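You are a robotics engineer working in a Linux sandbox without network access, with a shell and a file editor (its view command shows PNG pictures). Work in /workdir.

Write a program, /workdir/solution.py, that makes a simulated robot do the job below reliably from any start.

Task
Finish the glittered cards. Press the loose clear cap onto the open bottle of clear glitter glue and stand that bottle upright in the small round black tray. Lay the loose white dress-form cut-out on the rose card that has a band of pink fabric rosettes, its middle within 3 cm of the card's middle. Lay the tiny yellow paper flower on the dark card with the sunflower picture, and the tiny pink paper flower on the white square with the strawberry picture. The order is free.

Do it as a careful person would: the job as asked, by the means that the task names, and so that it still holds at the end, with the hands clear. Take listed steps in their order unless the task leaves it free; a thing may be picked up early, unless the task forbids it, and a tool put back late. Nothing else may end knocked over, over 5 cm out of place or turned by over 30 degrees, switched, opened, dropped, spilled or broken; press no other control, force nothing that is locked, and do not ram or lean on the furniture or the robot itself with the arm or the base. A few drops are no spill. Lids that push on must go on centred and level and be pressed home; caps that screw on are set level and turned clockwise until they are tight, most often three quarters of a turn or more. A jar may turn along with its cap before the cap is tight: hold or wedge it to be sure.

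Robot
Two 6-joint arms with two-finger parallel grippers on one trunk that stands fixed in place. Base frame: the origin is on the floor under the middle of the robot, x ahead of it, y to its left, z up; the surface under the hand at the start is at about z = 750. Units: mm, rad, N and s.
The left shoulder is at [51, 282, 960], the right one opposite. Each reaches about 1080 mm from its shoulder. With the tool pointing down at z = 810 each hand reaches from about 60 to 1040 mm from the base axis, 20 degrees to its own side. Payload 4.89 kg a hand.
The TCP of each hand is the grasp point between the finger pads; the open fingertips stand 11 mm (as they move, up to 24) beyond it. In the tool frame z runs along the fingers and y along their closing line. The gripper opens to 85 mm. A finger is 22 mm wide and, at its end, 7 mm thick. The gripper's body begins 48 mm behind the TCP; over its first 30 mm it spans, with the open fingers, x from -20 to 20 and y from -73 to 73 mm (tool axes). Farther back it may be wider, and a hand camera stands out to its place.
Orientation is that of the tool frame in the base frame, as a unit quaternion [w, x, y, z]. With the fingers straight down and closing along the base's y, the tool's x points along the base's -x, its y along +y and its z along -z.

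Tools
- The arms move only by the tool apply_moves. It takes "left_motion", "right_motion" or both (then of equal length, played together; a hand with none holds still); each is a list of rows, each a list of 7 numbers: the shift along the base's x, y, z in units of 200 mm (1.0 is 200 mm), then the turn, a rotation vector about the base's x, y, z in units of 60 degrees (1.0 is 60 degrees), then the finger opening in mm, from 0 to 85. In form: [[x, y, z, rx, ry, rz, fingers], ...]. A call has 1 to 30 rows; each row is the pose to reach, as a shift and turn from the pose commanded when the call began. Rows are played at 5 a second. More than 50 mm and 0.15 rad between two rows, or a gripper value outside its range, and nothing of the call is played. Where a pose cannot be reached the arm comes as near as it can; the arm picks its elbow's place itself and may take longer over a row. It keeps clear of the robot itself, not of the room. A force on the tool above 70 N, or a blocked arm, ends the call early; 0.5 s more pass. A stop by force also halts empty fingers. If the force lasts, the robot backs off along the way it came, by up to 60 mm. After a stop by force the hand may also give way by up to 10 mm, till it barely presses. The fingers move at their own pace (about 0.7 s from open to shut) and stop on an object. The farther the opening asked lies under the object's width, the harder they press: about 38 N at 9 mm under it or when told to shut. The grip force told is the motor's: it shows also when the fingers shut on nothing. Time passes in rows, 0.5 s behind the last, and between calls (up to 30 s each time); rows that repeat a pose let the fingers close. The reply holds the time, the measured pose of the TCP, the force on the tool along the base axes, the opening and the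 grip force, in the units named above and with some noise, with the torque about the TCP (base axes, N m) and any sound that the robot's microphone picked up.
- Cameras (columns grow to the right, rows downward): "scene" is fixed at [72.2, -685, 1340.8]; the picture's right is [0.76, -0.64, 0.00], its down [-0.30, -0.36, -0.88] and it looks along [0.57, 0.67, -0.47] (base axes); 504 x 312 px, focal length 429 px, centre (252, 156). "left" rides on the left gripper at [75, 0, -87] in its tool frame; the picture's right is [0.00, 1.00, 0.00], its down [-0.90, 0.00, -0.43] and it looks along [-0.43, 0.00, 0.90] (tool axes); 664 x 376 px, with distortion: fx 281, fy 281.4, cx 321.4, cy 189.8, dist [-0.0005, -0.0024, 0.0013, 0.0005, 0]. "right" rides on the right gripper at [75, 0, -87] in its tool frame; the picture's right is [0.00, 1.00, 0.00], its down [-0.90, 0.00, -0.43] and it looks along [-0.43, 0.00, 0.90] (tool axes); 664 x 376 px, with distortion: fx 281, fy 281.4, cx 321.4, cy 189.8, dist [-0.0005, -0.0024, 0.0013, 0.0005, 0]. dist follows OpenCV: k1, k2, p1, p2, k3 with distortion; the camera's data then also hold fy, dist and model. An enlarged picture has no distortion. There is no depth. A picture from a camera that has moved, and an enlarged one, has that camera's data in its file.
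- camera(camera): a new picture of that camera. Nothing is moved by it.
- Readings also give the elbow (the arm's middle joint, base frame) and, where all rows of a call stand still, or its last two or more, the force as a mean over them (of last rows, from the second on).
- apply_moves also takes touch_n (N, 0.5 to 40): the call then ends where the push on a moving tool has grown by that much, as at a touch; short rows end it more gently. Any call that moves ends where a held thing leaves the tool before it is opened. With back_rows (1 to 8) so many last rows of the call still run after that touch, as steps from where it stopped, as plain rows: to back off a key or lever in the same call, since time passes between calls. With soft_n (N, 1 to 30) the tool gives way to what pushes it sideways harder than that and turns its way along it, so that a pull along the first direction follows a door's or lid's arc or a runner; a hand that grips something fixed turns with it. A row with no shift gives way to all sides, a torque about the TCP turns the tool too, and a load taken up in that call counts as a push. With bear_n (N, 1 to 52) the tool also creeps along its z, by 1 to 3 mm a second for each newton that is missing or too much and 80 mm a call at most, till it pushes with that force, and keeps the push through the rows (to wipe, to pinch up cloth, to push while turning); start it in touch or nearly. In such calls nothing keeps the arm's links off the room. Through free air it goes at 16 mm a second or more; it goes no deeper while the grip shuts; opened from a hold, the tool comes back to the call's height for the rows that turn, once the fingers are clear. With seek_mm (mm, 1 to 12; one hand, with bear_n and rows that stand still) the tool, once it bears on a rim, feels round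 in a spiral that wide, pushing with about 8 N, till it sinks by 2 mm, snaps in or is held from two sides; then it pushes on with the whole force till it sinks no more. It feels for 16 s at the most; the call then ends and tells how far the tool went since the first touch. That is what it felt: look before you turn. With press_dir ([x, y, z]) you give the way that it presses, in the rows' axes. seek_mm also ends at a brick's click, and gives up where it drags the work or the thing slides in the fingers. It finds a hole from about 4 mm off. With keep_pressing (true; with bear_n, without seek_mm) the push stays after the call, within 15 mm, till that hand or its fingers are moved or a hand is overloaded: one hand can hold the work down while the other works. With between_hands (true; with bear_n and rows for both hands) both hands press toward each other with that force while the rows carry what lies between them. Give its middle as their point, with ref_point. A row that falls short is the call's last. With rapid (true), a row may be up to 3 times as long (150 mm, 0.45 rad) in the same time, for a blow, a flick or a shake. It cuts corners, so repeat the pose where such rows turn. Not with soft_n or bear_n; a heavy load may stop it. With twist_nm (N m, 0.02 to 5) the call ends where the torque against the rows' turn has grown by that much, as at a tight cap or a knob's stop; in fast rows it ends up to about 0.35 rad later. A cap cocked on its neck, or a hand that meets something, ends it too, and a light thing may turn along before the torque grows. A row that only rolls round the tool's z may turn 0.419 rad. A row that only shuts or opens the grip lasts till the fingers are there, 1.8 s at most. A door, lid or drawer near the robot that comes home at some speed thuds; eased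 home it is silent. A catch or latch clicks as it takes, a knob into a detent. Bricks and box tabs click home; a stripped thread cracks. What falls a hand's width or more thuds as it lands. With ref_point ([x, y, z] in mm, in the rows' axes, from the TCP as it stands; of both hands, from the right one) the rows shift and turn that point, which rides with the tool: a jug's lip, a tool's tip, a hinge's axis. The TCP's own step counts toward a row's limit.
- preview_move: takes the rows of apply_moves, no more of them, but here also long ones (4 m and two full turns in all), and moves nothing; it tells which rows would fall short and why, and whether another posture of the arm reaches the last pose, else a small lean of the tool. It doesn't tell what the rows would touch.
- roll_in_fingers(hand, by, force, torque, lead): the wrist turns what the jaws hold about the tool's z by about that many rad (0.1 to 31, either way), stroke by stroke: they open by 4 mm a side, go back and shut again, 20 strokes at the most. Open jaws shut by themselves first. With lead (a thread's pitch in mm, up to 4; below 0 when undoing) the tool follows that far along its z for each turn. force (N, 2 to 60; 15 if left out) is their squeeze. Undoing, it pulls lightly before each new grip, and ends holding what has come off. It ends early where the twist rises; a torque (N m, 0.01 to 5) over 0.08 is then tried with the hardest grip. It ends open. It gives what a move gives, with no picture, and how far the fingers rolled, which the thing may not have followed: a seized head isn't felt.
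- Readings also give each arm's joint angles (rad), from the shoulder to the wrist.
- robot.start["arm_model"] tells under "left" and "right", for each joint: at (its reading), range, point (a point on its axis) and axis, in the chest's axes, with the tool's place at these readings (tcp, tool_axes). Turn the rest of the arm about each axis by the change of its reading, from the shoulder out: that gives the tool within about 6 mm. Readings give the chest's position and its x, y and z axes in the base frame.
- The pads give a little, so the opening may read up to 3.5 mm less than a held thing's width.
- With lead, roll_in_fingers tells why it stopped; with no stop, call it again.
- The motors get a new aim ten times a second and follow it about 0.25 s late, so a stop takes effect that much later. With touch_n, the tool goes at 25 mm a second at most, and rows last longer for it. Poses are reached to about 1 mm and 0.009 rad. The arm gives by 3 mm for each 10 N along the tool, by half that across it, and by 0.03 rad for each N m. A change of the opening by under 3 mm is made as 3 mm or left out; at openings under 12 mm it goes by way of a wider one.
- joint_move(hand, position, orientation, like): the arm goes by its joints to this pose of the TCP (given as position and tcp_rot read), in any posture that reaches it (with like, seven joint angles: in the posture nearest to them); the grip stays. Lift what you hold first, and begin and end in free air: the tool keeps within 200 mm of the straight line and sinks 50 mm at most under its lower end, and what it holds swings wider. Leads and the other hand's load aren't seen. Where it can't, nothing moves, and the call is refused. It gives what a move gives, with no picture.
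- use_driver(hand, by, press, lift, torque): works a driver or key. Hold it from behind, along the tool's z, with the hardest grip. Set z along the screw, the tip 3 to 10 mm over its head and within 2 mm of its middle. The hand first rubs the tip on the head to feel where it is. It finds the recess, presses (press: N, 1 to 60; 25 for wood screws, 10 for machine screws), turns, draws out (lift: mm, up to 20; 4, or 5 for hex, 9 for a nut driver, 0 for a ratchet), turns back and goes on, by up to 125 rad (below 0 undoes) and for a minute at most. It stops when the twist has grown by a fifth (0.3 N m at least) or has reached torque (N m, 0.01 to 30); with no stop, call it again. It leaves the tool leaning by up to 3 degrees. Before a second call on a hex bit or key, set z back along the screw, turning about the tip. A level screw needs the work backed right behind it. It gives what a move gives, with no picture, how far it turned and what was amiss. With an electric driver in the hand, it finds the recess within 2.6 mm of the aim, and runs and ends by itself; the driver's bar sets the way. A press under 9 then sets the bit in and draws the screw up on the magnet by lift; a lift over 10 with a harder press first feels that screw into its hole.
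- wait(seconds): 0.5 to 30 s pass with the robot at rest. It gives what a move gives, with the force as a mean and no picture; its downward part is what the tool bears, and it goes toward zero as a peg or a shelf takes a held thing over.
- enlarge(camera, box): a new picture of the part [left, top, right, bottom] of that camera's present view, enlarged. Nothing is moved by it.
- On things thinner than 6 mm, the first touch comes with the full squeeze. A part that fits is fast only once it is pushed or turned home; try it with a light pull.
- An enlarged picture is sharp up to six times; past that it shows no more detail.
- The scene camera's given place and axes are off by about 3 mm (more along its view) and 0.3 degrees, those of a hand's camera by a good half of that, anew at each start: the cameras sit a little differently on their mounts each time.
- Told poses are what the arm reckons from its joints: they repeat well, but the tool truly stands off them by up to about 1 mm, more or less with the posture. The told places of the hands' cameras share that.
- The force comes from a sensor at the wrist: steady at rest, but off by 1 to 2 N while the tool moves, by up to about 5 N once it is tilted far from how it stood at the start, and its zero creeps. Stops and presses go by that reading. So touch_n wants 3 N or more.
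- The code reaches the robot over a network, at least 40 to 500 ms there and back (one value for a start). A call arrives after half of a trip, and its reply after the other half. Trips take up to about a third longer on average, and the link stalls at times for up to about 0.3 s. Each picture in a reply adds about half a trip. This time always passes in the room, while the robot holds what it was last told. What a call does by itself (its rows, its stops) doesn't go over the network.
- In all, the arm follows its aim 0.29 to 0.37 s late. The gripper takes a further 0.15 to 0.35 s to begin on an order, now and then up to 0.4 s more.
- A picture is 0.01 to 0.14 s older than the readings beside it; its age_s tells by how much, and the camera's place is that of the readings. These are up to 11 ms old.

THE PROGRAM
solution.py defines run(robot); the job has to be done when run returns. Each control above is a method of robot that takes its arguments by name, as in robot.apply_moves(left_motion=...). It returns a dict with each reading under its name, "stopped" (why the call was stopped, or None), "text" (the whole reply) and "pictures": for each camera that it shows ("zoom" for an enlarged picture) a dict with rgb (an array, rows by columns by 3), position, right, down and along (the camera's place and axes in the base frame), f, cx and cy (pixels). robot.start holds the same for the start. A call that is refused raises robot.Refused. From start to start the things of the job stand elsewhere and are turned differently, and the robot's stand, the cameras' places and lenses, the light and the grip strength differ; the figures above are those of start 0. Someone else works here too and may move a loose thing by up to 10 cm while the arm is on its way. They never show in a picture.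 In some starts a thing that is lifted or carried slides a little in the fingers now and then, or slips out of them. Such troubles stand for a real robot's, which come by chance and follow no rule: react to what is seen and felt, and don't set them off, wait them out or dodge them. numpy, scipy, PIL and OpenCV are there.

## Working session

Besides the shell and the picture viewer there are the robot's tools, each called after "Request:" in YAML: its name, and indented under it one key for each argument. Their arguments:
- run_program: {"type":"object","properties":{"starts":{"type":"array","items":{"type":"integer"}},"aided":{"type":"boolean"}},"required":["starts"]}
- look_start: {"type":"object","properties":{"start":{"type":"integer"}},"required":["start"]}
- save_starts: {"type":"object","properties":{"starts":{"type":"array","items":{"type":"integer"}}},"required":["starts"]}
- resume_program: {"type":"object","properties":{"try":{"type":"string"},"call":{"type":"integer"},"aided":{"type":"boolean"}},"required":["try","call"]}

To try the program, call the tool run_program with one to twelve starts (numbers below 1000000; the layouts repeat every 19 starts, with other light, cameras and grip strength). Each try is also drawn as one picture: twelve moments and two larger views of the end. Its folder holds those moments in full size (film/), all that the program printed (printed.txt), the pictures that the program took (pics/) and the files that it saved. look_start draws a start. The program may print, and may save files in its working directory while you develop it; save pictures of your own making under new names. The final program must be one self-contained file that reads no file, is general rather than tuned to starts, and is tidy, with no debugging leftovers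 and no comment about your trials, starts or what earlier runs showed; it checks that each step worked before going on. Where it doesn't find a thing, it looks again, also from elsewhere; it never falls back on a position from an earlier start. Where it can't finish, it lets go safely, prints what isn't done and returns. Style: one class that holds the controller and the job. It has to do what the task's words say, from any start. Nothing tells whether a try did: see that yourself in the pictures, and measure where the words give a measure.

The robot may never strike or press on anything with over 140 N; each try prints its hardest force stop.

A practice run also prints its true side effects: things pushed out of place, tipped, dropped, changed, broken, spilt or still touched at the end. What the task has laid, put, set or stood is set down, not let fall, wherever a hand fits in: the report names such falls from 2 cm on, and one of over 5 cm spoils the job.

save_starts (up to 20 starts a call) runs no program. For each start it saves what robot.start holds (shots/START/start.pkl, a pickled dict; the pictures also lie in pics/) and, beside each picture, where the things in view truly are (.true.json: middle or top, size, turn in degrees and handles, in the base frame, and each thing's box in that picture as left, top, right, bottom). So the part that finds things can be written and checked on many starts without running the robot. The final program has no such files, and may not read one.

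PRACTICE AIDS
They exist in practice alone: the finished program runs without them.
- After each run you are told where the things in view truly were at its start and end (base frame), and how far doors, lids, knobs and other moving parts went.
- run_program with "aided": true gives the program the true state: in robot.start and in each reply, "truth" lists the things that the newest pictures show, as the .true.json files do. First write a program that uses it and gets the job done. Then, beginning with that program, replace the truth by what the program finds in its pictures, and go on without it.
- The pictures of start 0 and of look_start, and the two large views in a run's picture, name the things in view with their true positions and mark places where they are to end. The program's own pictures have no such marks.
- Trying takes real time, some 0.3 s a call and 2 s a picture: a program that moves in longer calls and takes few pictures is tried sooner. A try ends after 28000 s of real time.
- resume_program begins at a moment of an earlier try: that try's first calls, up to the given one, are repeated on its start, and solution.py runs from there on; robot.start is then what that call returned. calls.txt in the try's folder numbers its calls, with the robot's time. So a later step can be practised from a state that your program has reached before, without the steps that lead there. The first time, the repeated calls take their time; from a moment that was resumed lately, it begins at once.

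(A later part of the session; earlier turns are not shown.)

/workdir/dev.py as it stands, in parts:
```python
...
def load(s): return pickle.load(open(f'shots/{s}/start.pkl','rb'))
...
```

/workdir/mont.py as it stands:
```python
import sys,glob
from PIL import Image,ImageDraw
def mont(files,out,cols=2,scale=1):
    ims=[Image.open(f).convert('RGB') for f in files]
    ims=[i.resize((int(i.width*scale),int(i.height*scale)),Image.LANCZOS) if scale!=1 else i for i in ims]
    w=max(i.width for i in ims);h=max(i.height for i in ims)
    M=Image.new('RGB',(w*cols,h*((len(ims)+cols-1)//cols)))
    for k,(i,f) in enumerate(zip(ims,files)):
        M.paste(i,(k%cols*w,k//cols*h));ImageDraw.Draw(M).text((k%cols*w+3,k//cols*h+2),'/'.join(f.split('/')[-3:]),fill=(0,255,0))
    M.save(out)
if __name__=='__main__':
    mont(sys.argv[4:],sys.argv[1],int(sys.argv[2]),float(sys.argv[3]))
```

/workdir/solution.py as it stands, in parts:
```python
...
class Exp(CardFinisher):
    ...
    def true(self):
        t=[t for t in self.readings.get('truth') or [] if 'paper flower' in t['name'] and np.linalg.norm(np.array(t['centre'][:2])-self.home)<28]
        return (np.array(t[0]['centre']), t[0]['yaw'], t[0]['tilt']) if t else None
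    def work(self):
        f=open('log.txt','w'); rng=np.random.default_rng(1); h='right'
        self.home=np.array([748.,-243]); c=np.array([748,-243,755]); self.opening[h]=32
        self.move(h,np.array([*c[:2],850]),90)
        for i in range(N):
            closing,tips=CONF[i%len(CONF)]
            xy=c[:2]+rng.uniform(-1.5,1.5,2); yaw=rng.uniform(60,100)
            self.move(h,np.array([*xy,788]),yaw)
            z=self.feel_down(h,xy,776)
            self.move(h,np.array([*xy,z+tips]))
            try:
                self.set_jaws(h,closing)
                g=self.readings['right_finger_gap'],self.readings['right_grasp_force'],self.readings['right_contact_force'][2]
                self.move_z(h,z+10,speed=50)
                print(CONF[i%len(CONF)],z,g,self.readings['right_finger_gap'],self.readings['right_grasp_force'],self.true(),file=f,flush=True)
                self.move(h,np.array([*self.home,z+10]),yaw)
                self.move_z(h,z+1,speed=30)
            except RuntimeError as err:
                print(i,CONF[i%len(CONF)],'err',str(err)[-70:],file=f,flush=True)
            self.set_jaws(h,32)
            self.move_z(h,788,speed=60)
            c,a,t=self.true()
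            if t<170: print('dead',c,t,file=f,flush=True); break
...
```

```bash
cd /workdir; sed -n 600,870p main.py; tail -35 solution.py | head -12; cat mk.sh
```

```text
        self.opening[hand] = 85
        found = self.inspect(hand, name, np.clip(self.jaw_yaws(name)[0], -90, 90))
        if upright and found['form'] != name:
            raise RuntimeError(f'the {name} has fallen over')
        grip = GRIPS[found['form']]
        xy = found['xy'] + turned((grip['along'], 0), found['angle'])
        if self.spare_reach(hand, xy) < 0:
            raise RuntimeError(f'the {name} is out of reach for the {hand} hand')
        self.opening[hand] = grip['opening']
        if found['form'] == 'bottle':
            self.cruise(hand, xy, self.jaw_yaws(name)[0])
            z = DESK_Z + self.ground(name, xy) + FINGER + grip['tips']
            if self.move(hand, np.array([*xy, z]), speed=24, touch_n=4):
                raise RuntimeError('the fingers met something on their way round the bottle')
        else:
            self.lower_jaws(hand, name, xy)
            self.move(hand, np.array([*xy, self.pose(hand)[0][2] + grip['tips']]))
        if not self.close_on(hand, found['form']):
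            raise RuntimeError(f'the jaws missed the {name}')
        self.load[hand]['offset'] = turned(found['xy'] - xy, -self.aim[hand][0])
        return found

    def detour(self, start, goal):
        """A point to take the bottle by, so that it passes over other things as little as it can."""
        turns = (start + goal) / 2 + 25 * (np.indices((13, 13)).reshape(2, -1).T - 6)
        ways = np.concatenate([np.linspace(start, turns, 30), np.linspace(turns, goal, 30)])
        cost = np.linalg.norm(np.diff(ways, axis=0), axis=-1).sum(0) + 0.01 * np.linalg.norm(turns - goal, axis=-1)
        for other in set(self.places) - {'bottle', 'tray'}:
            nearest = np.linalg.norm(ways - self.places[other]['xy'], axis=-1).min(0)
            cost += 3 * np.maximum(0, 0.55 * LOOKS[other]['size'] - nearest)
        return turns[cost.argmin()]

    def carry(self, hand, xy, yaw):
        """Take the load to xy, low over the desk unless the standing bottle is near the way."""
        load, start = self.load[hand], self.pose(hand)[0]
        way = [xy - turned(load['offset'], yaw)]
        z = max(DESK_Z + load['hang'] + CARRY_HEIGHT, start[2])
        if load['name'] == 'bottle':
            if np.linalg.norm(way[0] - start[:2]) > 200:
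                way.insert(0, self.detour(start[:2], way[0]))
        elif 'bottle' in self.places:
            if np.linalg.norm(np.linspace(start[:2], way[0], 50) - self.places['bottle']['xy'], axis=1).min() < 100:
                z = CRUISE_Z
        if z > start[2] + 1:
            self.move_z(hand, z, speed=50)
        for point in way:
            self.move(hand, np.array([*point, z]), yaw, speed=100)

    def release(self, hand, opening):
        self.load[hand] = None
        self.set_jaws(hand, opening)

    def set_down(self, hand):
        """Lower the load until it rests, let go and rise."""
        load, xy = self.load[hand], self.pose(hand)[0][:2]
        if self.feel_down(hand, xy, DESK_Z + self.ground(load['name'], xy) + load['hang'], beyond=20) is None:
            raise RuntimeError(f"the {load['name']} found nothing to rest on")
        self.release(hand, self.readings[f'{hand}_finger_gap'] + 12)
        self.move_z(hand, self.pose(hand)[0][2] + 20, speed=40)
        self.move_z(hand, CRUISE_Z, speed=100)

    def shift(self, hand, name, xy, angle=None):
        """Move a thing to a spot on the desk, turned as near to angle as the wrist allows."""
        found = self.pick(hand, name, upright=False)
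        turn = 0 if angle is None else wrapped(angle - found['angle'])
        turn = np.clip(self.aim[hand][0] + turn, -90, 90) - self.aim[hand][0]
        self.carry(hand, xy, self.aim[hand][0] + turn)
        self.set_down(hand)
        self.places[name] = dict(found, xy=xy, angle=found['angle'] + turn)

    def hand_for(self, *names):
        """The hand that best reaches all these things; the first is passed across if neither hand does."""
        points = [self.place_of(name) for name in names]
        hand = max(SIDES, key=lambda side: self.spare_reach(side, *points))
        if self.spare_reach(hand, *points) < 0:
            if len(names) == 1:
                raise RuntimeError(f'the {names[0]} is out of reach')
            hand, helper = self.hand_for(*names[1:]), self.hand_for(names[0])
            self.shift(helper, names[0], self.free_spot(helper, names[0]))
        return hand

    def tip_up(self, hand, name):
        """Grip a lying bottle or cap with the hand leaning over its tip, swing it upright and stand it down."""
        found = self.inspect(hand, name, wrapped(self.places[name]['angle']))
        grip, yaw = GRIPS[found['form']], wrapped(found['angle'])
        lean, hang = 60, 42 if name == 'bottle' else 26.5
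        length = LOOKS[name]['profile'][-1][0]
        xy = found['xy'] + turned((hang - length / 2, 0), yaw)
        floor = DESK_Z + FINGER * np.cos(np.radians(lean)) + 11 * np.sin(np.radians(lean))
        self.opening[hand] = grip['opening']
        self.move(hand, np.array([*xy, floor + 60]), yaw, lean)
        touch = self.feel_down(hand, xy, floor)
        if touch is None or touch > floor + 6:
            raise RuntimeError(f'the fingers did not get down beside the {name}')
        self.move(hand, np.array([*xy, touch + 1]))
        if not self.close_on(hand, found['form']):
            raise RuntimeError(f'the jaws missed the {name}')
        self.load[hand]['hang'] = hang
        self.move_z(hand, DESK_Z + hang + 25, speed=50)
        self.move(hand, np.array([*xy, DESK_Z + hang + 25]), yaw, lean - 90)
        self.set_down(hand)
        self.places[name] = dict(found, form=name, xy=xy + turned((touch - DESK_Z - LOOKS[found['form']]['z'], 0), yaw))

    def stand_up(self, name):
        """Set a thing upright if it was last seen lying: bring it to a free spot, turn it there, and tip it up."""
        hand, spot = self.hand_for(name), None
        for _ in range(STEP_TRIES):
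            if self.places[name]['form'] == name or self.inspect(hand, name)['form'] == name:
                return
            found = self.places[name]
            spot = self.free_spot(hand, name) if spot is None else spot
            if np.linalg.norm(spot - found['xy']) > 30 or abs(wrapped(found['angle'])) > 20:
                self.shift(hand, name, spot, angle=0)
            else:
                self.tip_up(hand, name)
        raise RuntimeError(f'the {name} would not stand')

    # ---------------------------------------------------------------- the job

    def cap_offset(self, hand):
        """How far the cap is seen to have rolled along the pads, as a shift in the base frame."""
        position, along = self.pose(hand)[0], turned((1, 0), self.aim[hand][0])
        seen = self.measure(hand, 'held cap', position[:2], held=position[2] - DESK_Z - self.load[hand]['hang'])
        return along * (np.clip((seen['xy'] - position[:2]) @ along, -8, 8) if seen else 0)

    def offer_cap(self):
        """Lower the cap onto the bottle's nozzle. Gives the hand that holds it there."""
        self.snapped = self.cap_may_be_on = False
        self.stand_up('cap')
        hand = self.hand_for('cap', 'bottle')
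        self.calibrate(hand, 'bottle')
        self.pick(hand, 'cap')
        yaw = self.aim[hand][0]
        bottle = self.inspect(hand, 'bottle', yaw)
        if bottle['form'] != 'bottle' or self.spare_reach(hand, bottle['xy']) < 0:
            raise RuntimeError('the bottle is not ready for the cap')
        self.cap_may_be_on = True
        self.cruise(hand, bottle['xy'], yaw)
        xy = bottle['xy'] - self.cap_offset(hand)
        self.move(hand, np.array([*xy, CRUISE_Z - 5]), speed=40)
        seat = DESK_Z + self.ground('bottle', xy) + CAP_SEAT + self.load[hand]['hang']
        touch = self.feel_down(hand, xy, seat + NOZZLE - CAP_SEAT, beyond=25)
        if touch is None or touch > seat + 10:
            self.cap_may_be_on = False
            self.bias.pop(hand, None)
            raise RuntimeError('the cap missed the nozzle')
        return hand

    def regrip_cap(self):
        """Feel for a cap on the nozzle. Gives the hand that then holds it, or None."""
        hand = self.hand_for('bottle')
        self.calibrate(hand, 'bottle')
        bottle = self.inspect(hand, 'bottle')
        if bottle['form'] != 'bottle':
            raise RuntimeError('the bottle has fallen over')
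        self.opening[hand] = 40
        self.cruise(hand, bottle['xy'], 0)
        z = DESK_Z + self.ground('bottle', bottle['xy']) + CAP_SEAT + 4 + FINGER
        if not self.move(hand, np.array([*bottle['xy'], z]), speed=24, touch_n=3) and self.close_on(hand, 'cap'):
            return hand
        self.release(hand, 40)
        self.move_z(hand, CRUISE_Z)
        return None

    def cap_bottle(self):
        """Press the cap home on the bottle; the snap tells that it is."""
        self.stand_up('bottle')
        hand = self.cap_may_be_on and self.regrip_cap() or self.offer_cap()
        self.load[hand] = None
        self.places.pop('cap', None)
        for force in (24, 36):
            self.stay(hand, 8, bear_n=force)
            if self.snapped:
                break
        self.play(hand, [(np.array([0, 0, ARM_GIVE * force * share]), np.zeros(3)) for share in (0.3, 0.7, 1)])
        self.set_jaws(hand, 36)
        self.move_z(hand, CRUISE_Z + 3, speed=50)
        if not self.snapped:
            raise RuntimeError('the cap did not snap home')

    def is_in_place(self, name):
        """Look whether a thing rests on its base."""
        goal = GOALS[name]
        hand = self.hand_for(goal['base'])
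        self.opening[hand] = 85
        found = self.inspect(hand, name)
        if found['form'] != name:
            raise RuntimeError(f'the {name} has fallen over')
        return np.linalg.norm(found['xy'] - self.inspect(hand, goal['base'])['xy']) < goal['within']

    def deliver(self, name):
        """Take a thing to its base and set it down there, unless it is seen to be there."""
        goal = GOALS[name]
        self.stand_up(name)
        distance = np.linalg.norm(self.place_of(name) - self.place_of(goal['base']))
        if distance < goal['within'] and self.is_in_place(name):
            return
        hand = self.hand_for(name, goal['base'])
        base = self.inspect(hand, goal['base'])
        found = self.pick(hand, name)
        for _ in range(TRIES):
            spot = base['xy'] + turned(goal['spot'], base['angle'])
            yaw = wrapped(base['angle'], 180) if name == 'dress form' else 0
            self.carry(hand, spot, yaw)
            seen = self.measure(hand, goal['base'], base['xy'])
            if seen and np.linalg.norm(seen['xy'] - base['xy']) < 8:
                break
            base = self.inspect(hand, goal['base'])
        self.places[name] = dict(found, xy=spot, angle=yaw)
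        self.set_down(hand)
        if not self.is_in_place(name):
            raise RuntimeError(f"the {name} is not seen on the {goal['base']}")

    def put_back(self, hand):
        """Set a load down where it came from."""
        if self.load[hand]:
            name, origin = self.load[hand]['name'], self.load[hand]['origin']
            self.cruise(hand, origin, self.aim[hand][0])
            self.set_down(hand)
            self.places[name] = dict(self.places[name], xy=origin)

    def let_go(self, hand):
        """Open the jaws and rise, if the hand is down among the things."""
        if self.pose(hand)[0][2] < CRUISE_Z - 5:
            self.release(hand, max(50, self.opening[hand]))
            self.move_z(hand, CRUISE_Z, speed=60)

    def attempt(self, action, *arguments):
        """Run an action and tell whether it went through."""
        try:
            action(*arguments)
            return True
        except (RuntimeError, self.robot.Refused) as trouble:
            print(f'Setback: {trouble}.')
            return False

    def work_through(self):
        """Do the steps that are open, each until it has worked or has been tried often enough."""
        tries = dict.fromkeys(GOALS, 0)
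        self.lost.clear()
        while True:
            steps = [name for name, goal in GOALS.items()
                     if name not in self.done and tries[name] < STEP_TRIES and not {name, goal['base']} & self.lost]
            if not steps:
                return
            name = steps[0]
            tries[name] += 1
            if self.attempt(self.cap_bottle) if name == 'cap' else self.attempt(self.deliver, name):
                self.done.add(name)
                continue
            for hand in SIDES:
                self.attempt(self.put_back, hand)
                self.attempt(self.let_go, hand)

    def work(self):
        """Do the job, then go over it once more to see that everything has stayed in place."""
        self.work_through()
        self.done &= {'cap'}
        self.work_through()
        for hand in SIDES:
            self.attempt(self.park, hand)
        for name, goal in GOALS.items():
            if name not in self.done:
                print(f"Not done: the {name} is not on the {goal['base']}.")


def run(robot):
    CardFinisher(robot).work()

def run(robot):
    CardFinisher(robot).work()
N=18; CONF=[(15,0),(15,-0.7),(15,0.7)]

class Exp(CardFinisher):
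    def __init__(self, robot):
        self.robot=robot; self.readings=robot.start; self.aim={h:np.zeros(2) for h in SIDES}; self.opening={h:50 for h in SIDES}; self.load={h:None for h in SIDES}; self.snapped=False; self.places={}
    def true(self):
        t=[t for t in self.readings.get('truth') or [] if 'paper flower' in t['name'] and np.linalg.norm(np.array(t['centre'][:2])-self.home)<28]
        return (np.array(t[0]['centre']), t[0]['yaw'], t[0]['tilt']) if t else None
    def work(self):
#!/bin/bash
# mk.sh SCEN : debug build
( cat main.py; echo; echo "SCEN = '$1'"; cat debug.txt ) > solution.py; python -m py_compile solution.py
```

Request:
resume_program:
  try: "024_start29"
  call: 309
  aided: true

```text
start 29: the program ran to its end; ended at 655 s after 53 calls; force stops 0; side effects: flower pink is still touched; picture: runs/025_start29/film.png
truly, at the start (base frame, mm): glitter glue bottle middle [543.0, -112.0, 791.0], turned -145.0 degrees; paint tray top [884.0, 67.0, 757.0], turned -90.0 degrees; chipboard dress form middle [538.0, -20.0, 752.0], turned -90.0 degrees; paper flower middle [580.0, -120.0, 753.0], turned -90.0 degrees; sunflower card middle [758.0, -199.0, 751.0], turned -92.0 degrees; paper flower middle [480.0, -120.0, 753.0], turned -90.0 degrees; strawberry card topper middle [876.0, -284.0, 750.0], turned -100.0 degrees; glitter glue cap middle [500.0, -300.0, 760.0], turned -90.0 degrees; paper pad middle [664.0, 146.0, 752.0], turned -109.0 degrees; chiffon rosette middle [617.0, -370.0, 755.0]; chiffon rosette middle [608.0, -431.0, 755.0]; card kit pack middle [712.0, 171.0, 756.0], turned -109.0 degrees; left trim rosette middle [761.0, -51.0, 760.0]; blush rosette middle [822.0, 140.0, 786.0];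 cream rosette middle [786.0, 173.0, 767.0]; powder jar lid middle [828.0, 130.0, 776.0], turned -90.0 degrees
truly, at the end (base frame, mm): glitter glue bottle middle [883.0, 68.0, 798.0], turned 9.0 degrees; paint tray top [884.0, 67.0, 757.0], turned -90.0 degrees; chipboard dress form middle [835.0, -88.0, 762.0], turned -74.0 degrees; rose card middle [825.0, -72.0, 758.0], turned -74.0 degrees; paper flower middle [757.0, -202.0, 755.0], turned -91.0 degrees; sunflower card middle [757.0, -201.0, 751.0], turned -92.0 degrees; paper flower middle [730.0, -250.0, 770.0], turned 76.0 degrees; strawberry card topper middle [876.0, -284.0, 750.0], turned -100.0 degrees; sealed kraft envelope middle [759.0, -211.0, 750.0], turned -92.0 degrees; right trim rosette middle [783.0, -124.0, 762.0]; middle trim rosette middle [771.0, -87.0, 761.0]; chiffon rosette middle [617.0, -370.0, 755.0]; coloured pencil middle [778.0, -421.0, 753.0], turned -168.0 degrees; left trim rosette middle [761.0, -51.0, 760.0]; front flap middle [822.0, -66.0, 760.0], turned to -0.0 degrees (shut 0.0, open 175.0); right ctrl key middle [943.0, -237.0, 770.0], slid to -0.0 (shut 0.0, open 3.0)
truly, parts that move: punch lever turns from 0 (shut) to 20 (open) degrees: -0 at the start, -0 to -0 on the way, -0 at the end; punch ram slides from 0 (shut) to 16 (open) mm: -0 at the start, -0 to -0 on the way, -0 at the end; front flap turns from 0 (shut) to 175 (open) degrees: -0 at the start, -0 to -0 on the way, -0 at the end; control key slides from 0 (shut) to 3 (open) mm: -0 at the start, -0 to -0 on the way, -0 at the end; fn key slides from 0 (shut) to 3 (open) mm: -0 at the start, -0 to -0 on the way, -0 at the end; shift key slides from 0 (shut) to 3 (open) mm: -0 at the start, -0 to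 -0 on the way, -0 at the end; altgr key slides from 0 (shut) to 3 (open) mm: -0 at the start, -0 to -0 on the way, -0 at the end; opt key slides from 0 (shut) to 3 (open) mm: -0 at the start, -0 to -0 on the way, -0 at the end
```

```bash
cd /workdir; cat runs/025_start29/log.txt; cat runs/025_start29/printed.txt | head; tail -12 runs/025_start29/calls.txt | cut -c1-250
```

```text
(15, 0) 776.5 (16.0, 1.4, 3.2) 15.2 0.0 (array([ 747., -243.,  755.]), 66.0, 180)
1 (15, -0.7) err e held thing left the tool; the commanded pose is now the measured one
(15, 0.7) 776.5 (15.2, 1.1, 1.5) 14.4 0.0 (array([ 748., -244.,  755.]), 80.0, 180)
(15, 0) 776.5 (15.6, 1.5, 1.6) 14.8 0.1 (array([ 746., -244.,  755.]), 81.0, 180)
4 (15, -0.7) err e held thing left the tool; the commanded pose is now the measured one
5 (15, 0.7) err e held thing left the tool; the commanded pose is now the measured one
dead [ 730. -250.  770.] 89
351 637.0 s apply_moves
352 640.1 s apply_moves
353 641.0 s apply_moves
354 642.7 s apply_moves
355 643.7 s apply_moves
356 644.6 s apply_moves
357 645.5 s apply_moves
358 647.9 s apply_moves
359 648.8 s apply_moves
360 651.4 s apply_moves
361 653.6 s apply_moves
362 654.5 s apply_moves
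```

View /workdir/runs/025_start29/film.png

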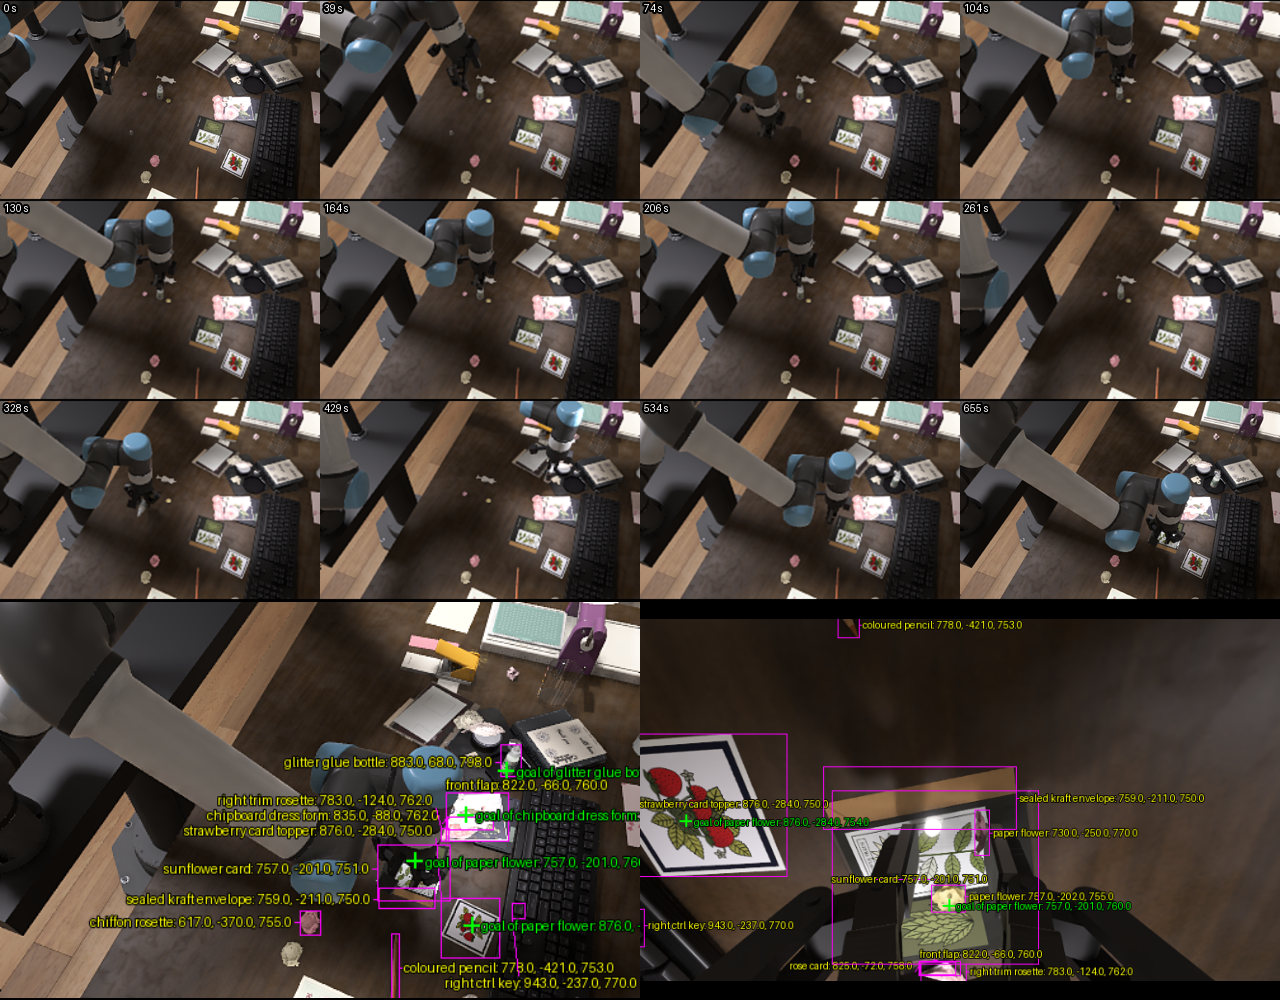

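```bash
cd /workdir; cat key.sh f.sh; echo; cat debug.txt | head -120; ls runs/024_start29 runs/025_start29; grep -n "flower" runs/024_start29/log.txt | cut -c1-220 | head -60
```

```text
#!/bin/bash
# key events of a debug log between times
awk -v a=$2 -v b=$3 '$1>=a && $1<=b' runs/$1/log.txt | grep "MEASURE\|TRUE.*lue \|TRUE.*dress\|SPOT\|TROUBLE\|HARNESS\|stopped\|heard\|DELIVER" | grep -v "888, \|lue bottle \[[0-9]*, -[0-9]*, 791\] -102" | sed 's/stopped in row [0-9]* ([a-z]* hand): the /STOP /; s/{.touch_n.: \([0-9]*\)}/t\1/; s/force on the tool changed.*//; s/RuntimeError//; s/r glue cap/cap/; s/lue bottle/bottle/; s/^ *//; s/   */ /g' | cut -c1-${4:-125}
#!/bin/bash
awk -v a=$2 -v b=$3 '$1>=a && $1<=b' runs/$1/log.txt | grep -v "refine${4:-\|look}" | sed 's/stopped in row.*/STOP/; s/{.touch_n.: \([0-9]*\)}/t\1/; s/r glue cap/cap/; s/lue bottle/bottle/; s/per flower/fl/g; s/RuntimeError//; s/\.0\([],]\)/\1/g; s/^ *//; s/   */ /g' | cut -c1-130



import traceback, time
class Debug(CardFinisher):
    def __init__(self, robot):
        self.f = open('log.txt', 'w'); self.n = 0; self.truth = {}
        super().__init__(robot)
        self.note(robot.start)
    def log(self, *a):
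        print('%6.1f' % self.readings['clock'], *a, file=self.f, flush=True)
    def note(self, r):
        out = []
        for t in r.get('truth') or []:
            c = t.get('centre', t.get('top'))
            if t['name'] in ('glitter glue bottle', 'glitter glue cap', 'paper flower', 'chipboard dress form', 'paint tray', 'sunflower card') or 'straw' in t['name'] or 'rose card' in t['name']:
                key = (t['name'], tuple(c), t.get('tilt'))
                if key not in self.truth:
                    self.truth[key] = 1; out.append('%s %s %s %s' % (t['name'][-10:], [int(v) for v in c], t.get('yaw'), t.get('tilt')))
        if out: self.log('   TRUE', '; '.join(out))
    def play(self, hand, rows, **o):
        try:
            return super().play(hand, rows, **o)
        finally:
            r = self.readings
            self.log(hand[0], len(rows), o or '', r[hand + '_position'], np.round(self.aim[hand]).tolist(), 'F', r[hand + '_contact_force'], 'gap', r[hand + '_finger_gap'], r[hand + '_grasp_force'], (r['stopped'] or '')[:70], [l for l in r['text'].split('\n') if l.startswith('heard')] or '')
            self.note(r)
    def look(self, hand, point=None, size=None):
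        p = super().look(hand, point, size)
        self.n += 1; self.log('look', self.n, hand, size or '', p['gap'], p['load'])
        return p
    def s(self, f): return f and '%s %s %.0f %.2f' % (f['form'], np.round(f['xy'], 1).tolist(), f['angle'], f['score'])
    def refine(self, *a):
        f = super().refine(*a); self.log('   refine', self.s(f)); return f
    def measure(self, hand, name, xy, **k):
        f = super().measure(hand, name, xy, **k); self.log('   MEASURE', name, np.round(xy).tolist(), '->', self.s(f)); return f
    def survey(self, name):
        try: super().survey(name)
        finally: self.log('SURVEY', name, [self.s(f) for f in self.places.values()])
    def calibrate(self, *a):
        super().calibrate(*a); self.log('BIAS', self.bias)
    def free_spot(self, *a):
        f = super().free_spot(*a); self.log('SPOT', f); return f
    def attempt(self, action, *a):
        def act():
            try: action(*a)
            except Exception as e:
                self.log('TROUBLE', repr(e)); raise
        return super().attempt(act)
    def deliver(self, name):
        self.log('DELIVER', name); super().deliver(name)
class Harness(Debug):
    '''practice only: provokes the mishaps named in SCEN once each'''
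    def __init__(self, robot):
        super().__init__(robot)
        self.todo = set(SCEN.split(','))
        self.rng = np.random.default_rng(int(abs(robot.start['left_position'][0]) * 10 + robot.start['right_position'][2] * 1000))
    def once(self, key):
        if key in self.todo:
            self.todo.discard(key); self.log('HARNESS', key); return True
    def measure(self, hand, name, xy, **k):
        if name == 'bottle' and self.load[hand] and self.load[hand]['name'] == 'cap' and self.once('cap'):
            self.move(hand, self.pose(hand)[0] + [*turned((30, 0), self.rng.uniform(-90, 90)), 0])
            self.set_jaws(hand, 30)
        return super().measure(hand, name, xy, **k)
    def carry(self, hand, xy, yaw):
        name = self.load[hand]['name']
        if name == 'bottle' and self.once('bottle'):
            p = self.pose(hand)[0]
            self.move_z(hand, p[2] + 35)
            self.move(hand, np.array([*(p[:2] + (xy - p[:2]) * self.rng.uniform(0.1, 0.45)), p[2] + 30]), self.rng.uniform(-60, 60), self.rng.choice([-30, 30]))
            self.set_jaws(hand, 50)
        if name in ('dress form', 'pink flower', 'yellow flower') and self.once(name.split()[0]):
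            p = self.pose(hand)[0]
            super().carry(hand, p[:2] + (xy - p[:2]) * self.rng.uniform(0.6, 0.95), yaw)
            self.set_jaws(hand, 50)
        super().carry(hand, xy, yaw)
    def inspect(self, hand, name, yaw=0):
        if self.once('moved ' + name):
            self.places[name]['xy'] = self.places[name]['xy'] + turned((100, 0), self.rng.uniform(0, 360))
        return super().inspect(hand, name, yaw)
    def cap_offset(self, hand):
        o = super().cap_offset(hand); self.log('OFFSET', o)
        for mm in (3, 4, 5, 6, 8, 12):
            if self.once('miss%d' % mm): return o + turned((mm, 0), self.rng.uniform(0, 360))
        return o
    def stay(self, hand, rows, **o):
        super().stay(hand, rows, **o)
        if o.get('bear_n') == 24 and 'deaf' in self.todo or o.get('bear_n') == 36 and self.once('deaf'): self.snapped = False
    def jaw_yaws(self, name):
        return np.array(super().jaw_yaws(name)) + (self.rng.uniform(-20, 20) if name == 'cap' and self.places[name]['form'] == 'cap' and 'capyaw' in self.todo else 0)
    def deliver(self, name):
        if name == 'dress form' and 'short' in self.todo:
            self.done |= set(GOALS); raise SystemExit
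        super().deliver(name)
def run(robot):
    try: Harness(robot).work()
    except SystemExit: pass
runs/024_start29:
calls.txt
film
film.png
log.txt
pics
printed.txt
solution.py

runs/025_start29:
calls.txt
film
film.png
log.txt
printed.txt
solution.py
1:   0.0    TRUE lue bottle [543, -112, 791] -145.0 0; paint tray [884, 67, 757] -90.0 None; dress form [538, -20, 752] -90.0 0; per flower [580, -120, 753] -90.0 0; lower card [758, -199, 751] -92.0 0; per flower [480, 
13:  38.7 SURVEY bottle ['bottle [542.9, -111.3] 0 0.91', 'pink flower [481.3, -119.5] 54 0.97', 'sunflower card [757.4, -201.3] 352 0.79', 'dress form [538.4, -19.3] 0 0.98', 'yellow flower [581.6, -119.7] 54 0.97', 'ca
521: 496.2 DELIVER yellow flower
524: 498.4    refine sunflower card [757.4, -201.3] 0 0.88
525: 498.4    refine sunflower card [757.4, -220.5] 0 0.30
526: 498.4    MEASURE sunflower card [757.0, -201.0] -> sunflower card [759.0, -201.7] 0 0.88
529: 500.6    refine yellow flower [580.4, -119.0] 54 0.96
530: 500.6    MEASURE yellow flower [582.0, -120.0] -> yellow flower [582.0, -119.4] 54 0.96
536: 512.8    TRUE per flower [580, -119, 753] -90.0 0
539: 514.3    TRUE per flower [580, -119, 788] -90.0 0
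541: 516.2    TRUE per flower [687, -169, 787] -90.0 0
543: 518.2    TRUE per flower [687, -167, 752] -91.0 0
544: 518.2 TROUBLE RuntimeError('the yellow flower slipped out of the fingers')
547: 521.5 DELIVER yellow flower
550: 522.8    refine sunflower card [757.8, -200.5] -1 0.89
551: 522.8    refine sunflower card [757.2, -220.9] 0 0.26
552: 522.8    MEASURE sunflower card [759.0, -202.0] -> sunflower card [759.3, -200.9] -1 0.89
555: 524.4    refine yellow flower [687.3, -166.0] 54 0.95
556: 524.4    refine yellow flower [696.3, -189.0] 29 0.00
557: 524.4    MEASURE yellow flower [689.0, -169.0] -> yellow flower [688.9, -166.4] 54 0.95
563: 536.8    TRUE per flower [687, -166, 753] -91.0 2
565: 538.4    TRUE per flower [688, -166, 787] -91.0 2
567: 539.9    TRUE per flower [758, -200, 788] -91.0 2
568: 539.9 look 51 right 170 19.6 yellow flower
569: 539.9    refine sunflower card [757.5, -200.9] -2 0.91
570: 539.9    refine sunflower card [779.7, -218.3] 28 0.00
571: 539.9    MEASURE sunflower card [759.0, -201.0] -> sunflower card [759.1, -201.3] -2 0.91
573: 542.2    TRUE per flower [758, -201, 763] -91.0 2
575: 544.5    TRUE per flower [758, -201, 755] -91.0 2
577: 546.5    TRUE per flower [758, -201, 755] -91.0 0
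582: 550.9    refine yellow flower [758.1, -199.7] 51 0.94
583: 550.9    refine yellow flower [746.0, -187.2] 35 0.24
584: 550.9    MEASURE yellow flower [759.0, -201.0] -> yellow flower [759.7, -200.1] 51 0.94
587: 552.0    refine sunflower card [757.5, -200.9] 0 0.81
588: 552.0    refine sunflower card [757.5, -220.7] 0 0.36
589: 552.0    MEASURE sunflower card [759.0, -201.0] -> sunflower card [759.1, -201.3] 0 0.81
590: 552.0 DELIVER pink flower
597: 557.2    refine pink flower [479.4, -119.5] 53 0.89
598: 557.2    refine pink flower [494.5, -97.9] 36 0.00
599: 557.2    MEASURE pink flower [481.0, -120.0] -> pink flower [480.9, -119.9] 53 0.89
605: 568.9    TRUE per flower [480, -120, 752] -90.0 0
607: 570.4    TRUE per flower [480, -120, 787] -90.0 0
609: 574.5    TRUE per flower [748, -243, 755] 60.0 180
610: 574.5 TROUBLE RuntimeError('the pink flower slipped out of the fingers')
613: 577.9 DELIVER pink flower
620: 582.6    refine pink flower [746.6, -243.7] 63 0.87
621: 582.6    refine pink flower [734.7, -224.7] 61 0.04
622: 582.6    MEASURE pink flower [740.0, -227.0] -> pink flower [747.7, -242.5] 63 0.87
625: 583.8    refine pink flower [747.0, -243.7] -9 0.86
626: 583.8    refine pink flower [735.0, -224.7] 58 0.04
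627: 583.8    MEASURE pink flower [748.0, -242.0] -> pink flower [748.1, -242.5] -9 0.86
636: 600.9 DELIVER pink flower
643: 608.3    refine pink flower [746.9, -244.2] 64 0.87
644: 608.3    refine pink flower [735.4, -225.2] 58 0.04
645: 608.3    MEASURE pink flower [748.0, -243.0] -> pink flower [747.7, -242.8] 64 0.87
651: 620.1    TRUE per flower [747, -242, 755] 62.0 180
652: 620.1 TROUBLE RuntimeError('the jaws missed the pink flower')
655: 624.5 DELIVER pink flower
662: 631.9    refine pink flower [745.8, -244.0] -8 0.84
663: 631.9    refine pink flower [764.8, -253.6] 15 0.04
```

```bash
cd /workdir; cat exp3.txt; ls runs; python - <<'E'
import json,glob
f=sorted(glob.glob('shots/0/pics/*.true.json'))
for t in json.load(open(f[0])) if isinstance(json.load(open(f[0])),list) else json.load(open(f[0])).get('things',[]):
    if 'flower' in t['name']: print(t)
E
```

```text
import pickle
class Exp(CardFinisher):
    def true(self):
        t=[t for t in self.readings.get('truth') or [] if 'glue cap' in t['name'] and np.linalg.norm(np.array(t['centre'][:2])-self.home)<150]
        return (np.array(t[0]['centre']), t[0]['yaw'], t[0]['tilt']) if t else None
    def work(self):
        out=[]; rng=np.random.default_rng(int(self.robot.start['right_position'][2]*10)); h='right'
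        self.park('left')
        c=[np.array(t['top']) for t in self.robot.start['truth'] if 'paint tray' in t['name']][0]+[-384,-367,0]
        home=self.home=c[:2].copy()
        self.opening[h]=30
        self.cruise(h,home,0)
        for i in range(N):
            yaw=rng.uniform(-30,30)
            xy=c[:2]+turned((rng.uniform(-4,4),rng.uniform(-1,1)),yaw)
            self.move(h,np.array([*xy,800]),yaw)
            self.move(h,np.array([*xy,776.5+rng.uniform(-.4,.4)]),yaw,speed=60)
            z=self.pose(h)[0][2]
            try:
                self.set_jaws(h,3)
                for up in (0,12,98)[:2+(i%3==0)]:
                    if up: self.move_z(h,z+up,speed=100)
                    t1=self.true(); p=self.pose(h)[0]
                    out.append(dict(self.look(h,p-(0,0,15),45),tcp=p,yaw=yaw,true=t1,up=up,z=z))
                    pickle.dump(out,open('data.pkl','wb'))
                self.move(h,np.array([*home,z+12]),yaw)
                self.move_z(h,z,speed=30)
            except RuntimeError as err:
                print(i,'err',str(err)[-70:])
            self.set_jaws(h,30)
            self.move_z(h,800,speed=60)
            c,a,t=self.true()
            if t>10: print('dead',c,t); break
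def run(robot): Exp(robot).work()
002_start0
003_start0
004_start0
005_start0
006_start1
006_start10
006_start13
006_start16
006_start17
006_start3
006_start5
006_start9
007_start0
007_start9
008_start21
008_start23
008_start25
008_start26
008_start27
008_start30
009_start0
009_start1
009_start3
010_start3
010_start5
010_start9
011_start2
011_start4
011_start6
011_start7
012_start6
013_start0
013_start6
014_start0
014_start6
015_start1
015_start11
015_start8
016_start12
016_start14
016_start15
017_start1
017_start8
018_start12
018_start14
018_start18
018_start7
019_start18
020_start1
020_start8
021_start1
021_start11
021_start8
022_start17
022_start18
022_start8
023_start15
023_start16
024_start29
024_start32
024_start34
024_start35
025_start29
{'name': 'paper flower', 'centre': [580.0, -20.0, 753.0], 'size': [20.0, 19.0, 5.0], 'yaw': -90.0, 'tilt': 0, 'foot_top_z': [750.0, 755.0], 'box': [91, 55, 109, 74]}
{'name': 'sunflower card', 'centre': [758.0, -99.0, 751.0], 'size': [116.0, 108.0, 2.0], 'yaw': -92.0, 'tilt': 0, 'foot_top_z': [751.0, 752.0], 'box': [36, 160, 135, 227]}
{'name': 'paper flower', 'centre': [480.0, -20.0, 753.0], 'size': [20.0, 19.0, 5.0], 'yaw': -90.0, 'tilt': 0, 'foot_top_z': [750.0, 755.0]}
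```

```bash
cd /workdir; ./f.sh 024_start29 500 516; ./f.sh 024_start29 583 700 | grep -v MEASURE | head -60; grep -h "gap 1[5-9]\.[0-9] [0-9][0-9]*\.\|gap 2[01]\.[0-9] [0-9][0-9]*\." runs/02[0-4]*/log.txt | grep " 3  " | sed 's/.*\] F/F/' | awk '{print $(NF-1), $NF}' | sort | uniq -c | sort -k2 -n | awk '{printf "%s:%s/%s  ", $1,$2,$3}'
```

```text
500.6 r 5 [601.2, -119.7, 875.1] [0, 0] F [0, 0.1, -0.4] gap 85.2 0.0 
500.6 MEASURE yellow flower [582, -120] -> yellow flower [582, -119.4] 54 0.96
502.3 r 1 [582.4, -119.5, 875.2] [0, 0] F [0.3, 0.3, -0.5] gap 36.0 0.1 
507.0 r 20 t3 [582.1, -119.3, 782] [0, 0] F [0, 0.3, 0] gap 36.0 0.1 
509.4 r 15 t3 [581.7, -119.6, 773.8] [0, 0] F [-0.1, 0.5, 0.2] gap 36.0 0.1 STOP
510.3 r 1 [582.4, -119, 775.8] [0, 0] F [-0.4, 0.2, 0] gap 36.0 0.1 
512.8 r 3 [582.4, -118.9, 775.9] [0, 0] F [-0.4, 0.1, -0.2] gap 19.6 16.4 
512.8 TRUE fl [580, -119, 753] -90.0 0
512.8 HARNESS yellow
514.3 r 4 [582.2, -119.1, 810.8] [0, 0] F [-0.2, 0.5, -0.8] gap 19.6 17.1 
514.3 TRUE fl [580, -119, 788] -90.0 0
583.8 r 1 [758, -225.4, 874.6] [60, 0] F [-0.4, 0.7, -0.6] gap 85.2 0.0 
586.0 r 3 [747.5, -242.2, 875.4] [60, 0] F [-0.1, 0.5, -0.6] gap 36.4 0.1 
590.7 r 20 t3 [747.8, -242.3, 784.2] [75, 0] F [-0.2, 0.1, -0.1] gap 36.4 0.1 
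593.1 r 15 t3 [748.6, -242.1, 776] [75, 0] F [-0.5, 0.5, 0.7] gap 36.4 0.0 STOP
594.1 r 1 [747.9, -243.6, 778.1] [75, 0] F [-0.7, 0.4, -0.3] gap 36.4 0.0 
596.9 r 3 [748.3, -243.1, 779.8] [75, 0] F [-0.3, -0.2, 2.2] gap 12.8 5.5 STOP
596.9 TROUBLE ('the right hand was stopped: STOP
598.6 r 3 [748.2, -243.4, 779.1] [75, 0] F [-0.2, 0.3, -0.4] gap 50.0 0.0 
600.9 r 8 [748.5, -243, 875.2] [75, 0] F [-0.6, 0.5, -1] gap 50.0 0.1 
600.9 DELIVER pink flower
604.4 r 14 [896, -285.1, 874.6] [75, 0] F [-0.4, 0.3, -0.3] gap 50.4 0.1 
608.3 r 14 [753.7, -222.7, 874.7] [0, 0] F [0.3, 0.2, -0.6] gap 85.2 0.0 
610.1 r 1 [747.3, -242.9, 875.2] [75, 0] F [0.3, 0.5, -0.6] gap 36.4 0.1 
614.8 r 20 t3 [748.1, -242.7, 783.7] [75, 0] F [-0.4, 0.3, -0.3] gap 36.4 0.2 
617.2 r 15 t3 [748, -242.7, 776.2] [75, 0] F [-0.6, -0.2, 0.3] gap 36.4 0.1 STOP
618.2 r 1 [747, -243.3, 778.1] [75, -0] F [-0.3, -0.1, -0.2] gap 36.4 0.0 
620.1 r 3 [746.9, -243.2, 778.7] [75, -0] F [-0.1, -0.3, 1.1] gap 14.8 0.6 
620.1 TRUE fl [747, -242, 755] 62.0 180
620.1 TROUBLE ('the jaws missed the pink flower')
622.0 r 3 [747, -243.2, 777.8] [75, -0] F [-0.2, 0.1, -0.4] gap 49.6 0.0 
624.5 r 9 [747.4, -243, 875] [75, -0] F [-0.1, 0, -0.6] gap 49.6 0.0 
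624.5 DELIVER pink flower
628.1 r 14 [896.8, -285.4, 875.6] [75, -0] F [-0.2, 0.3, -0.2] gap 49.6 0.0 
631.9 r 14 [753.1, -223.4, 874.3] [0, 0] F [0.4, 0.3, -0.2] gap 85.2 0.0 
633.8 r 1 [746.9, -242.2, 875.3] [75, 0] F [0.2, 0.3, -0.2] gap 36.0 0.0 
638.5 r 20 t3 [746.4, -243.2, 783.9] [75, 0] F [0.2, 0.2, -0.4] gap 36.0 0.1 
640.9 r 15 t3 [746.3, -243, 776.1] [75, 0] F [-0.1, 0.4, 0.5] gap 36.0 0.2 STOP
641.8 r 1 [747.3, -241.9, 778.3] [75, -0] F [-0.2, -0.2, -0.7] gap 36.0 0.0 
643.6 r 3 [747, -241.9, 777.9] [75, -0] F [-0.2, 0, -0.3] gap 16.4 0.8 STOP
643.6 TRUE fl [746, -242, 755] 63.0 179
643.6 TROUBLE ('the right hand was stopped: STOP
645.3 r 3 [747.2, -241.5, 777.7] [75, -0] F [0.2, 0, -0.1] gap 50.0 0.0 
645.3 TRUE fl [746, -242, 755] 63.0 180
647.8 r 9 [746.7, -241.5, 875.2] [75, -0] F [-0.3, -0.1, -0.9] gap 50.0 0.0 
647.8 DELIVER pink flower
651.3 r 14 [896.8, -284.4, 875.4] [75, -0] F [-0.2, 0.1, -0.6] gap 50.0 0.0 
655.2 r 14 [751.9, -223.2, 875] [0, 0] F [-0.4, 0.3, -0.4] gap 85.2 0.0 
657.0 r 1 [746, -242.5, 874.1] [75, 0] F [0.1, 0.3, 0] gap 36.4 0.1 
661.5 r 19 t3 [746.8, -242.3, 784.1] [75, 0] F [0.1, 0.5, -0.3] gap 36.4 0.1 
664.0 r 15 t3 [746.4, -242.1, 775.9] [75, 0] F [0.1, 0.1, -0.1] gap 36.4 0.1 STOP
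664.9 r 1 [745.7, -242.6, 777.8] [75, -0] F [0.5, 0.5, -0.4] gap 36.4 0.0 
666.9 r 3 [745.9, -242.5, 779.8] [75, -0] F [-0.4, 0.4, 3.7] gap 12.8 6.3 
666.9 TROUBLE ('the jaws missed the pink flower')
668.8 r 3 [746.1, -242.5, 778.1] [75, -0] F [0.1, 0.4, -0.3] gap 50.0 0.1 
671.3 r 9 [745.8, -242.8, 875.1] [75, -0] F [0, 0, -0.6] gap 50.0 0.1 
671.3 DELIVER pink flower
674.8 r 14 [897.5, -284.6, 874.9] [75, -0] F [-0.2, 0.1, -0.5] gap 50.0 0.0 
678.7 r 14 [751, -223.7, 874.3] [0, 0] F [0.1, 0.3, 0.1] gap 84.8 0.1 
680.5 r 1 [746.8, -241.9, 875.8] [75, 0] F [0.1, 0.5, -0.4] gap 36.4 0.0 
685.2 r 20 t3 [746.4, -242.2, 784] [75, 0] F [0, 0, -0.6] gap 36.4 0.2 
687.5 r 15 t3 [746.2, -242.4, 776.1] [75, 0] F [0, 0.2, 1.4] gap 36.4 0.1 STOP
688.4 r 1 [746.1, -242.4, 778] [75, -0] F [0.5, 0.3, 0] gap 36.4 0.0 
690.4 r 3 [746.5, -242.2, 778.2] [75, -0] F [0.1, 0.1, -0.5] gap 16.8 0.3 STOP
690.4 TROUBLE ('the right hand was stopped: STOP
692.1 r 3 [746.7, -241.9, 777.7] [75, -0] F [0.1, 0, -0.5] gap 50.4 0.0 
694.6 r 9 [746.5, -242.1, 875.2] [75, -0] F [0, 0, -0.8] gap 50.4 0.0 
694.6 DELIVER pink flower
698.2 r 14 [896.5, -284.7, 874.5] [75, -0] F [-0.1, 0.2, -0.4] gap 50.4 0.0 
4:the/comma  1:15.7/2.1  1:19.6/16.4  1:19.6/16.9  1:19.6/17.1  1:19.6/17.2  1:19.6/17.3  1:19.6/17.9  1:19.6/19.1  1:19.7/16.8  1:19.7/18.8  1:19.7/18.9  
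```

```bash
cd /workdir; grep -n "^ *5[5-9][0-9]\.[0-9] look\|^ *60[0-9]\.[0-9] look" runs/024_start29/log.txt; cat vw.py
```

```text
581: 550.9 look 52 right 70 85.2 None
586: 552.0 look 53 right 170 85.2 None
592: 554.0 look 54 right 130 85.2 None
596: 557.2 look 55 right 70 85.2 None
615: 579.3 look 56 right 130 50.4 None
619: 582.6 look 57 right 70 85.2 None
624: 583.8 look 58 right 70 85.2 None
638: 604.4 look 59 right 130 50.4 None
642: 608.3 look 60 right 70 85.2 None
# vw.py cols scale run:n run:n ...
import sys,subprocess
from dev import *
C={}
fs=[]
for a in sys.argv[3:]:
    r,ns=a.split(':')
    if r not in C: C[r]={p['n']:p['file'] for p in looks(r)}
    fs+=[C[r][int(n)] for n in ns.split(',')]
subprocess.run(['python','mont.py','/tmp/a.png',sys.argv[1],sys.argv[2]]+fs)
```

```bash
cd /workdir; python vw.py 2 1 024_start29:52,55,57,58
```

```text
(no output)
```

View /tmp/a.png

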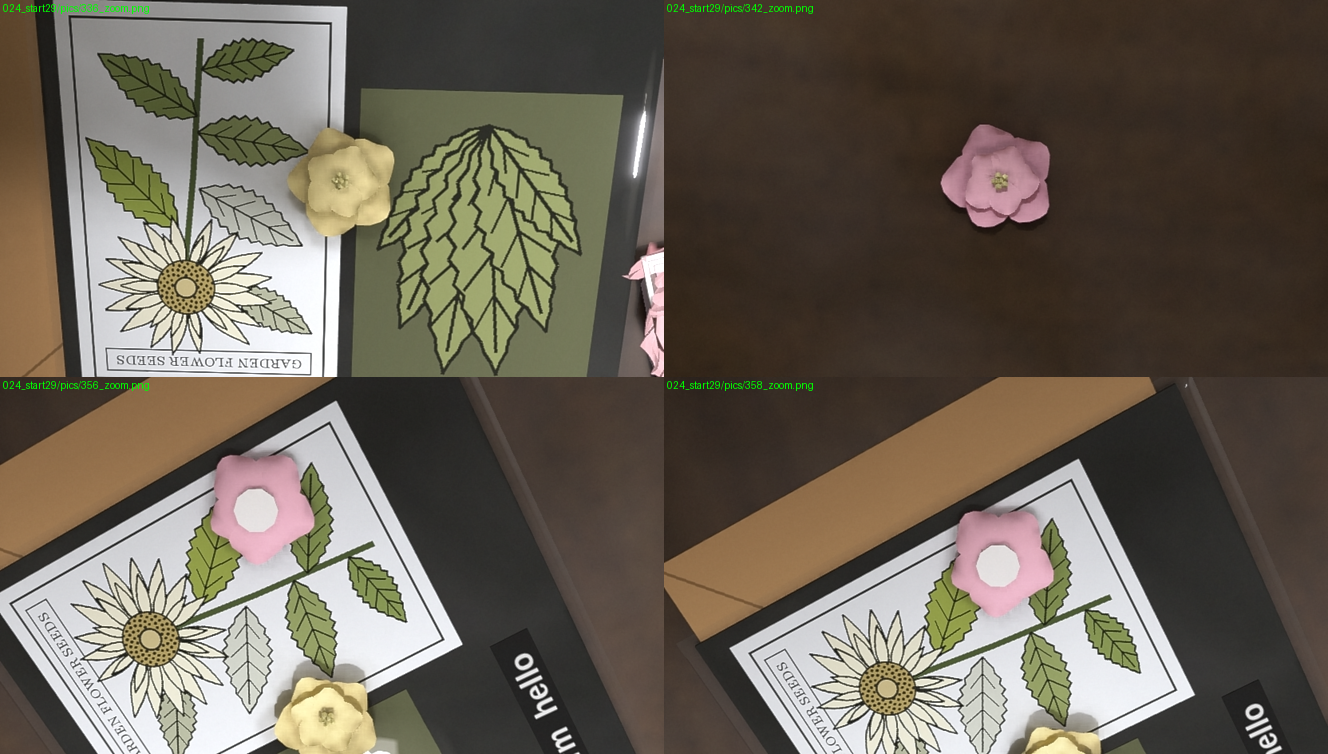

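```bash
cd /workdir; sed -i "s/print(i,CONF\[i%len(CONF)\],'err',str(err)\[-70:\],file=f,flush=True)/print(i,CONF[i%len(CONF)],'err',str(err)[-40:],self.readings['right_finger_gap'],self.readings['right_grasp_force'],self.readings['right_contact_force'],self.pose(h)[0],self.true(),file=f,flush=True)/" exp4.txt; ( cat main.py; echo "N=10; CONF=[(15,-2.5),(15,-4)]"; cat exp4.txt ) > solution.py; python -m py_compile solution.py
```

```text
(no output)
```

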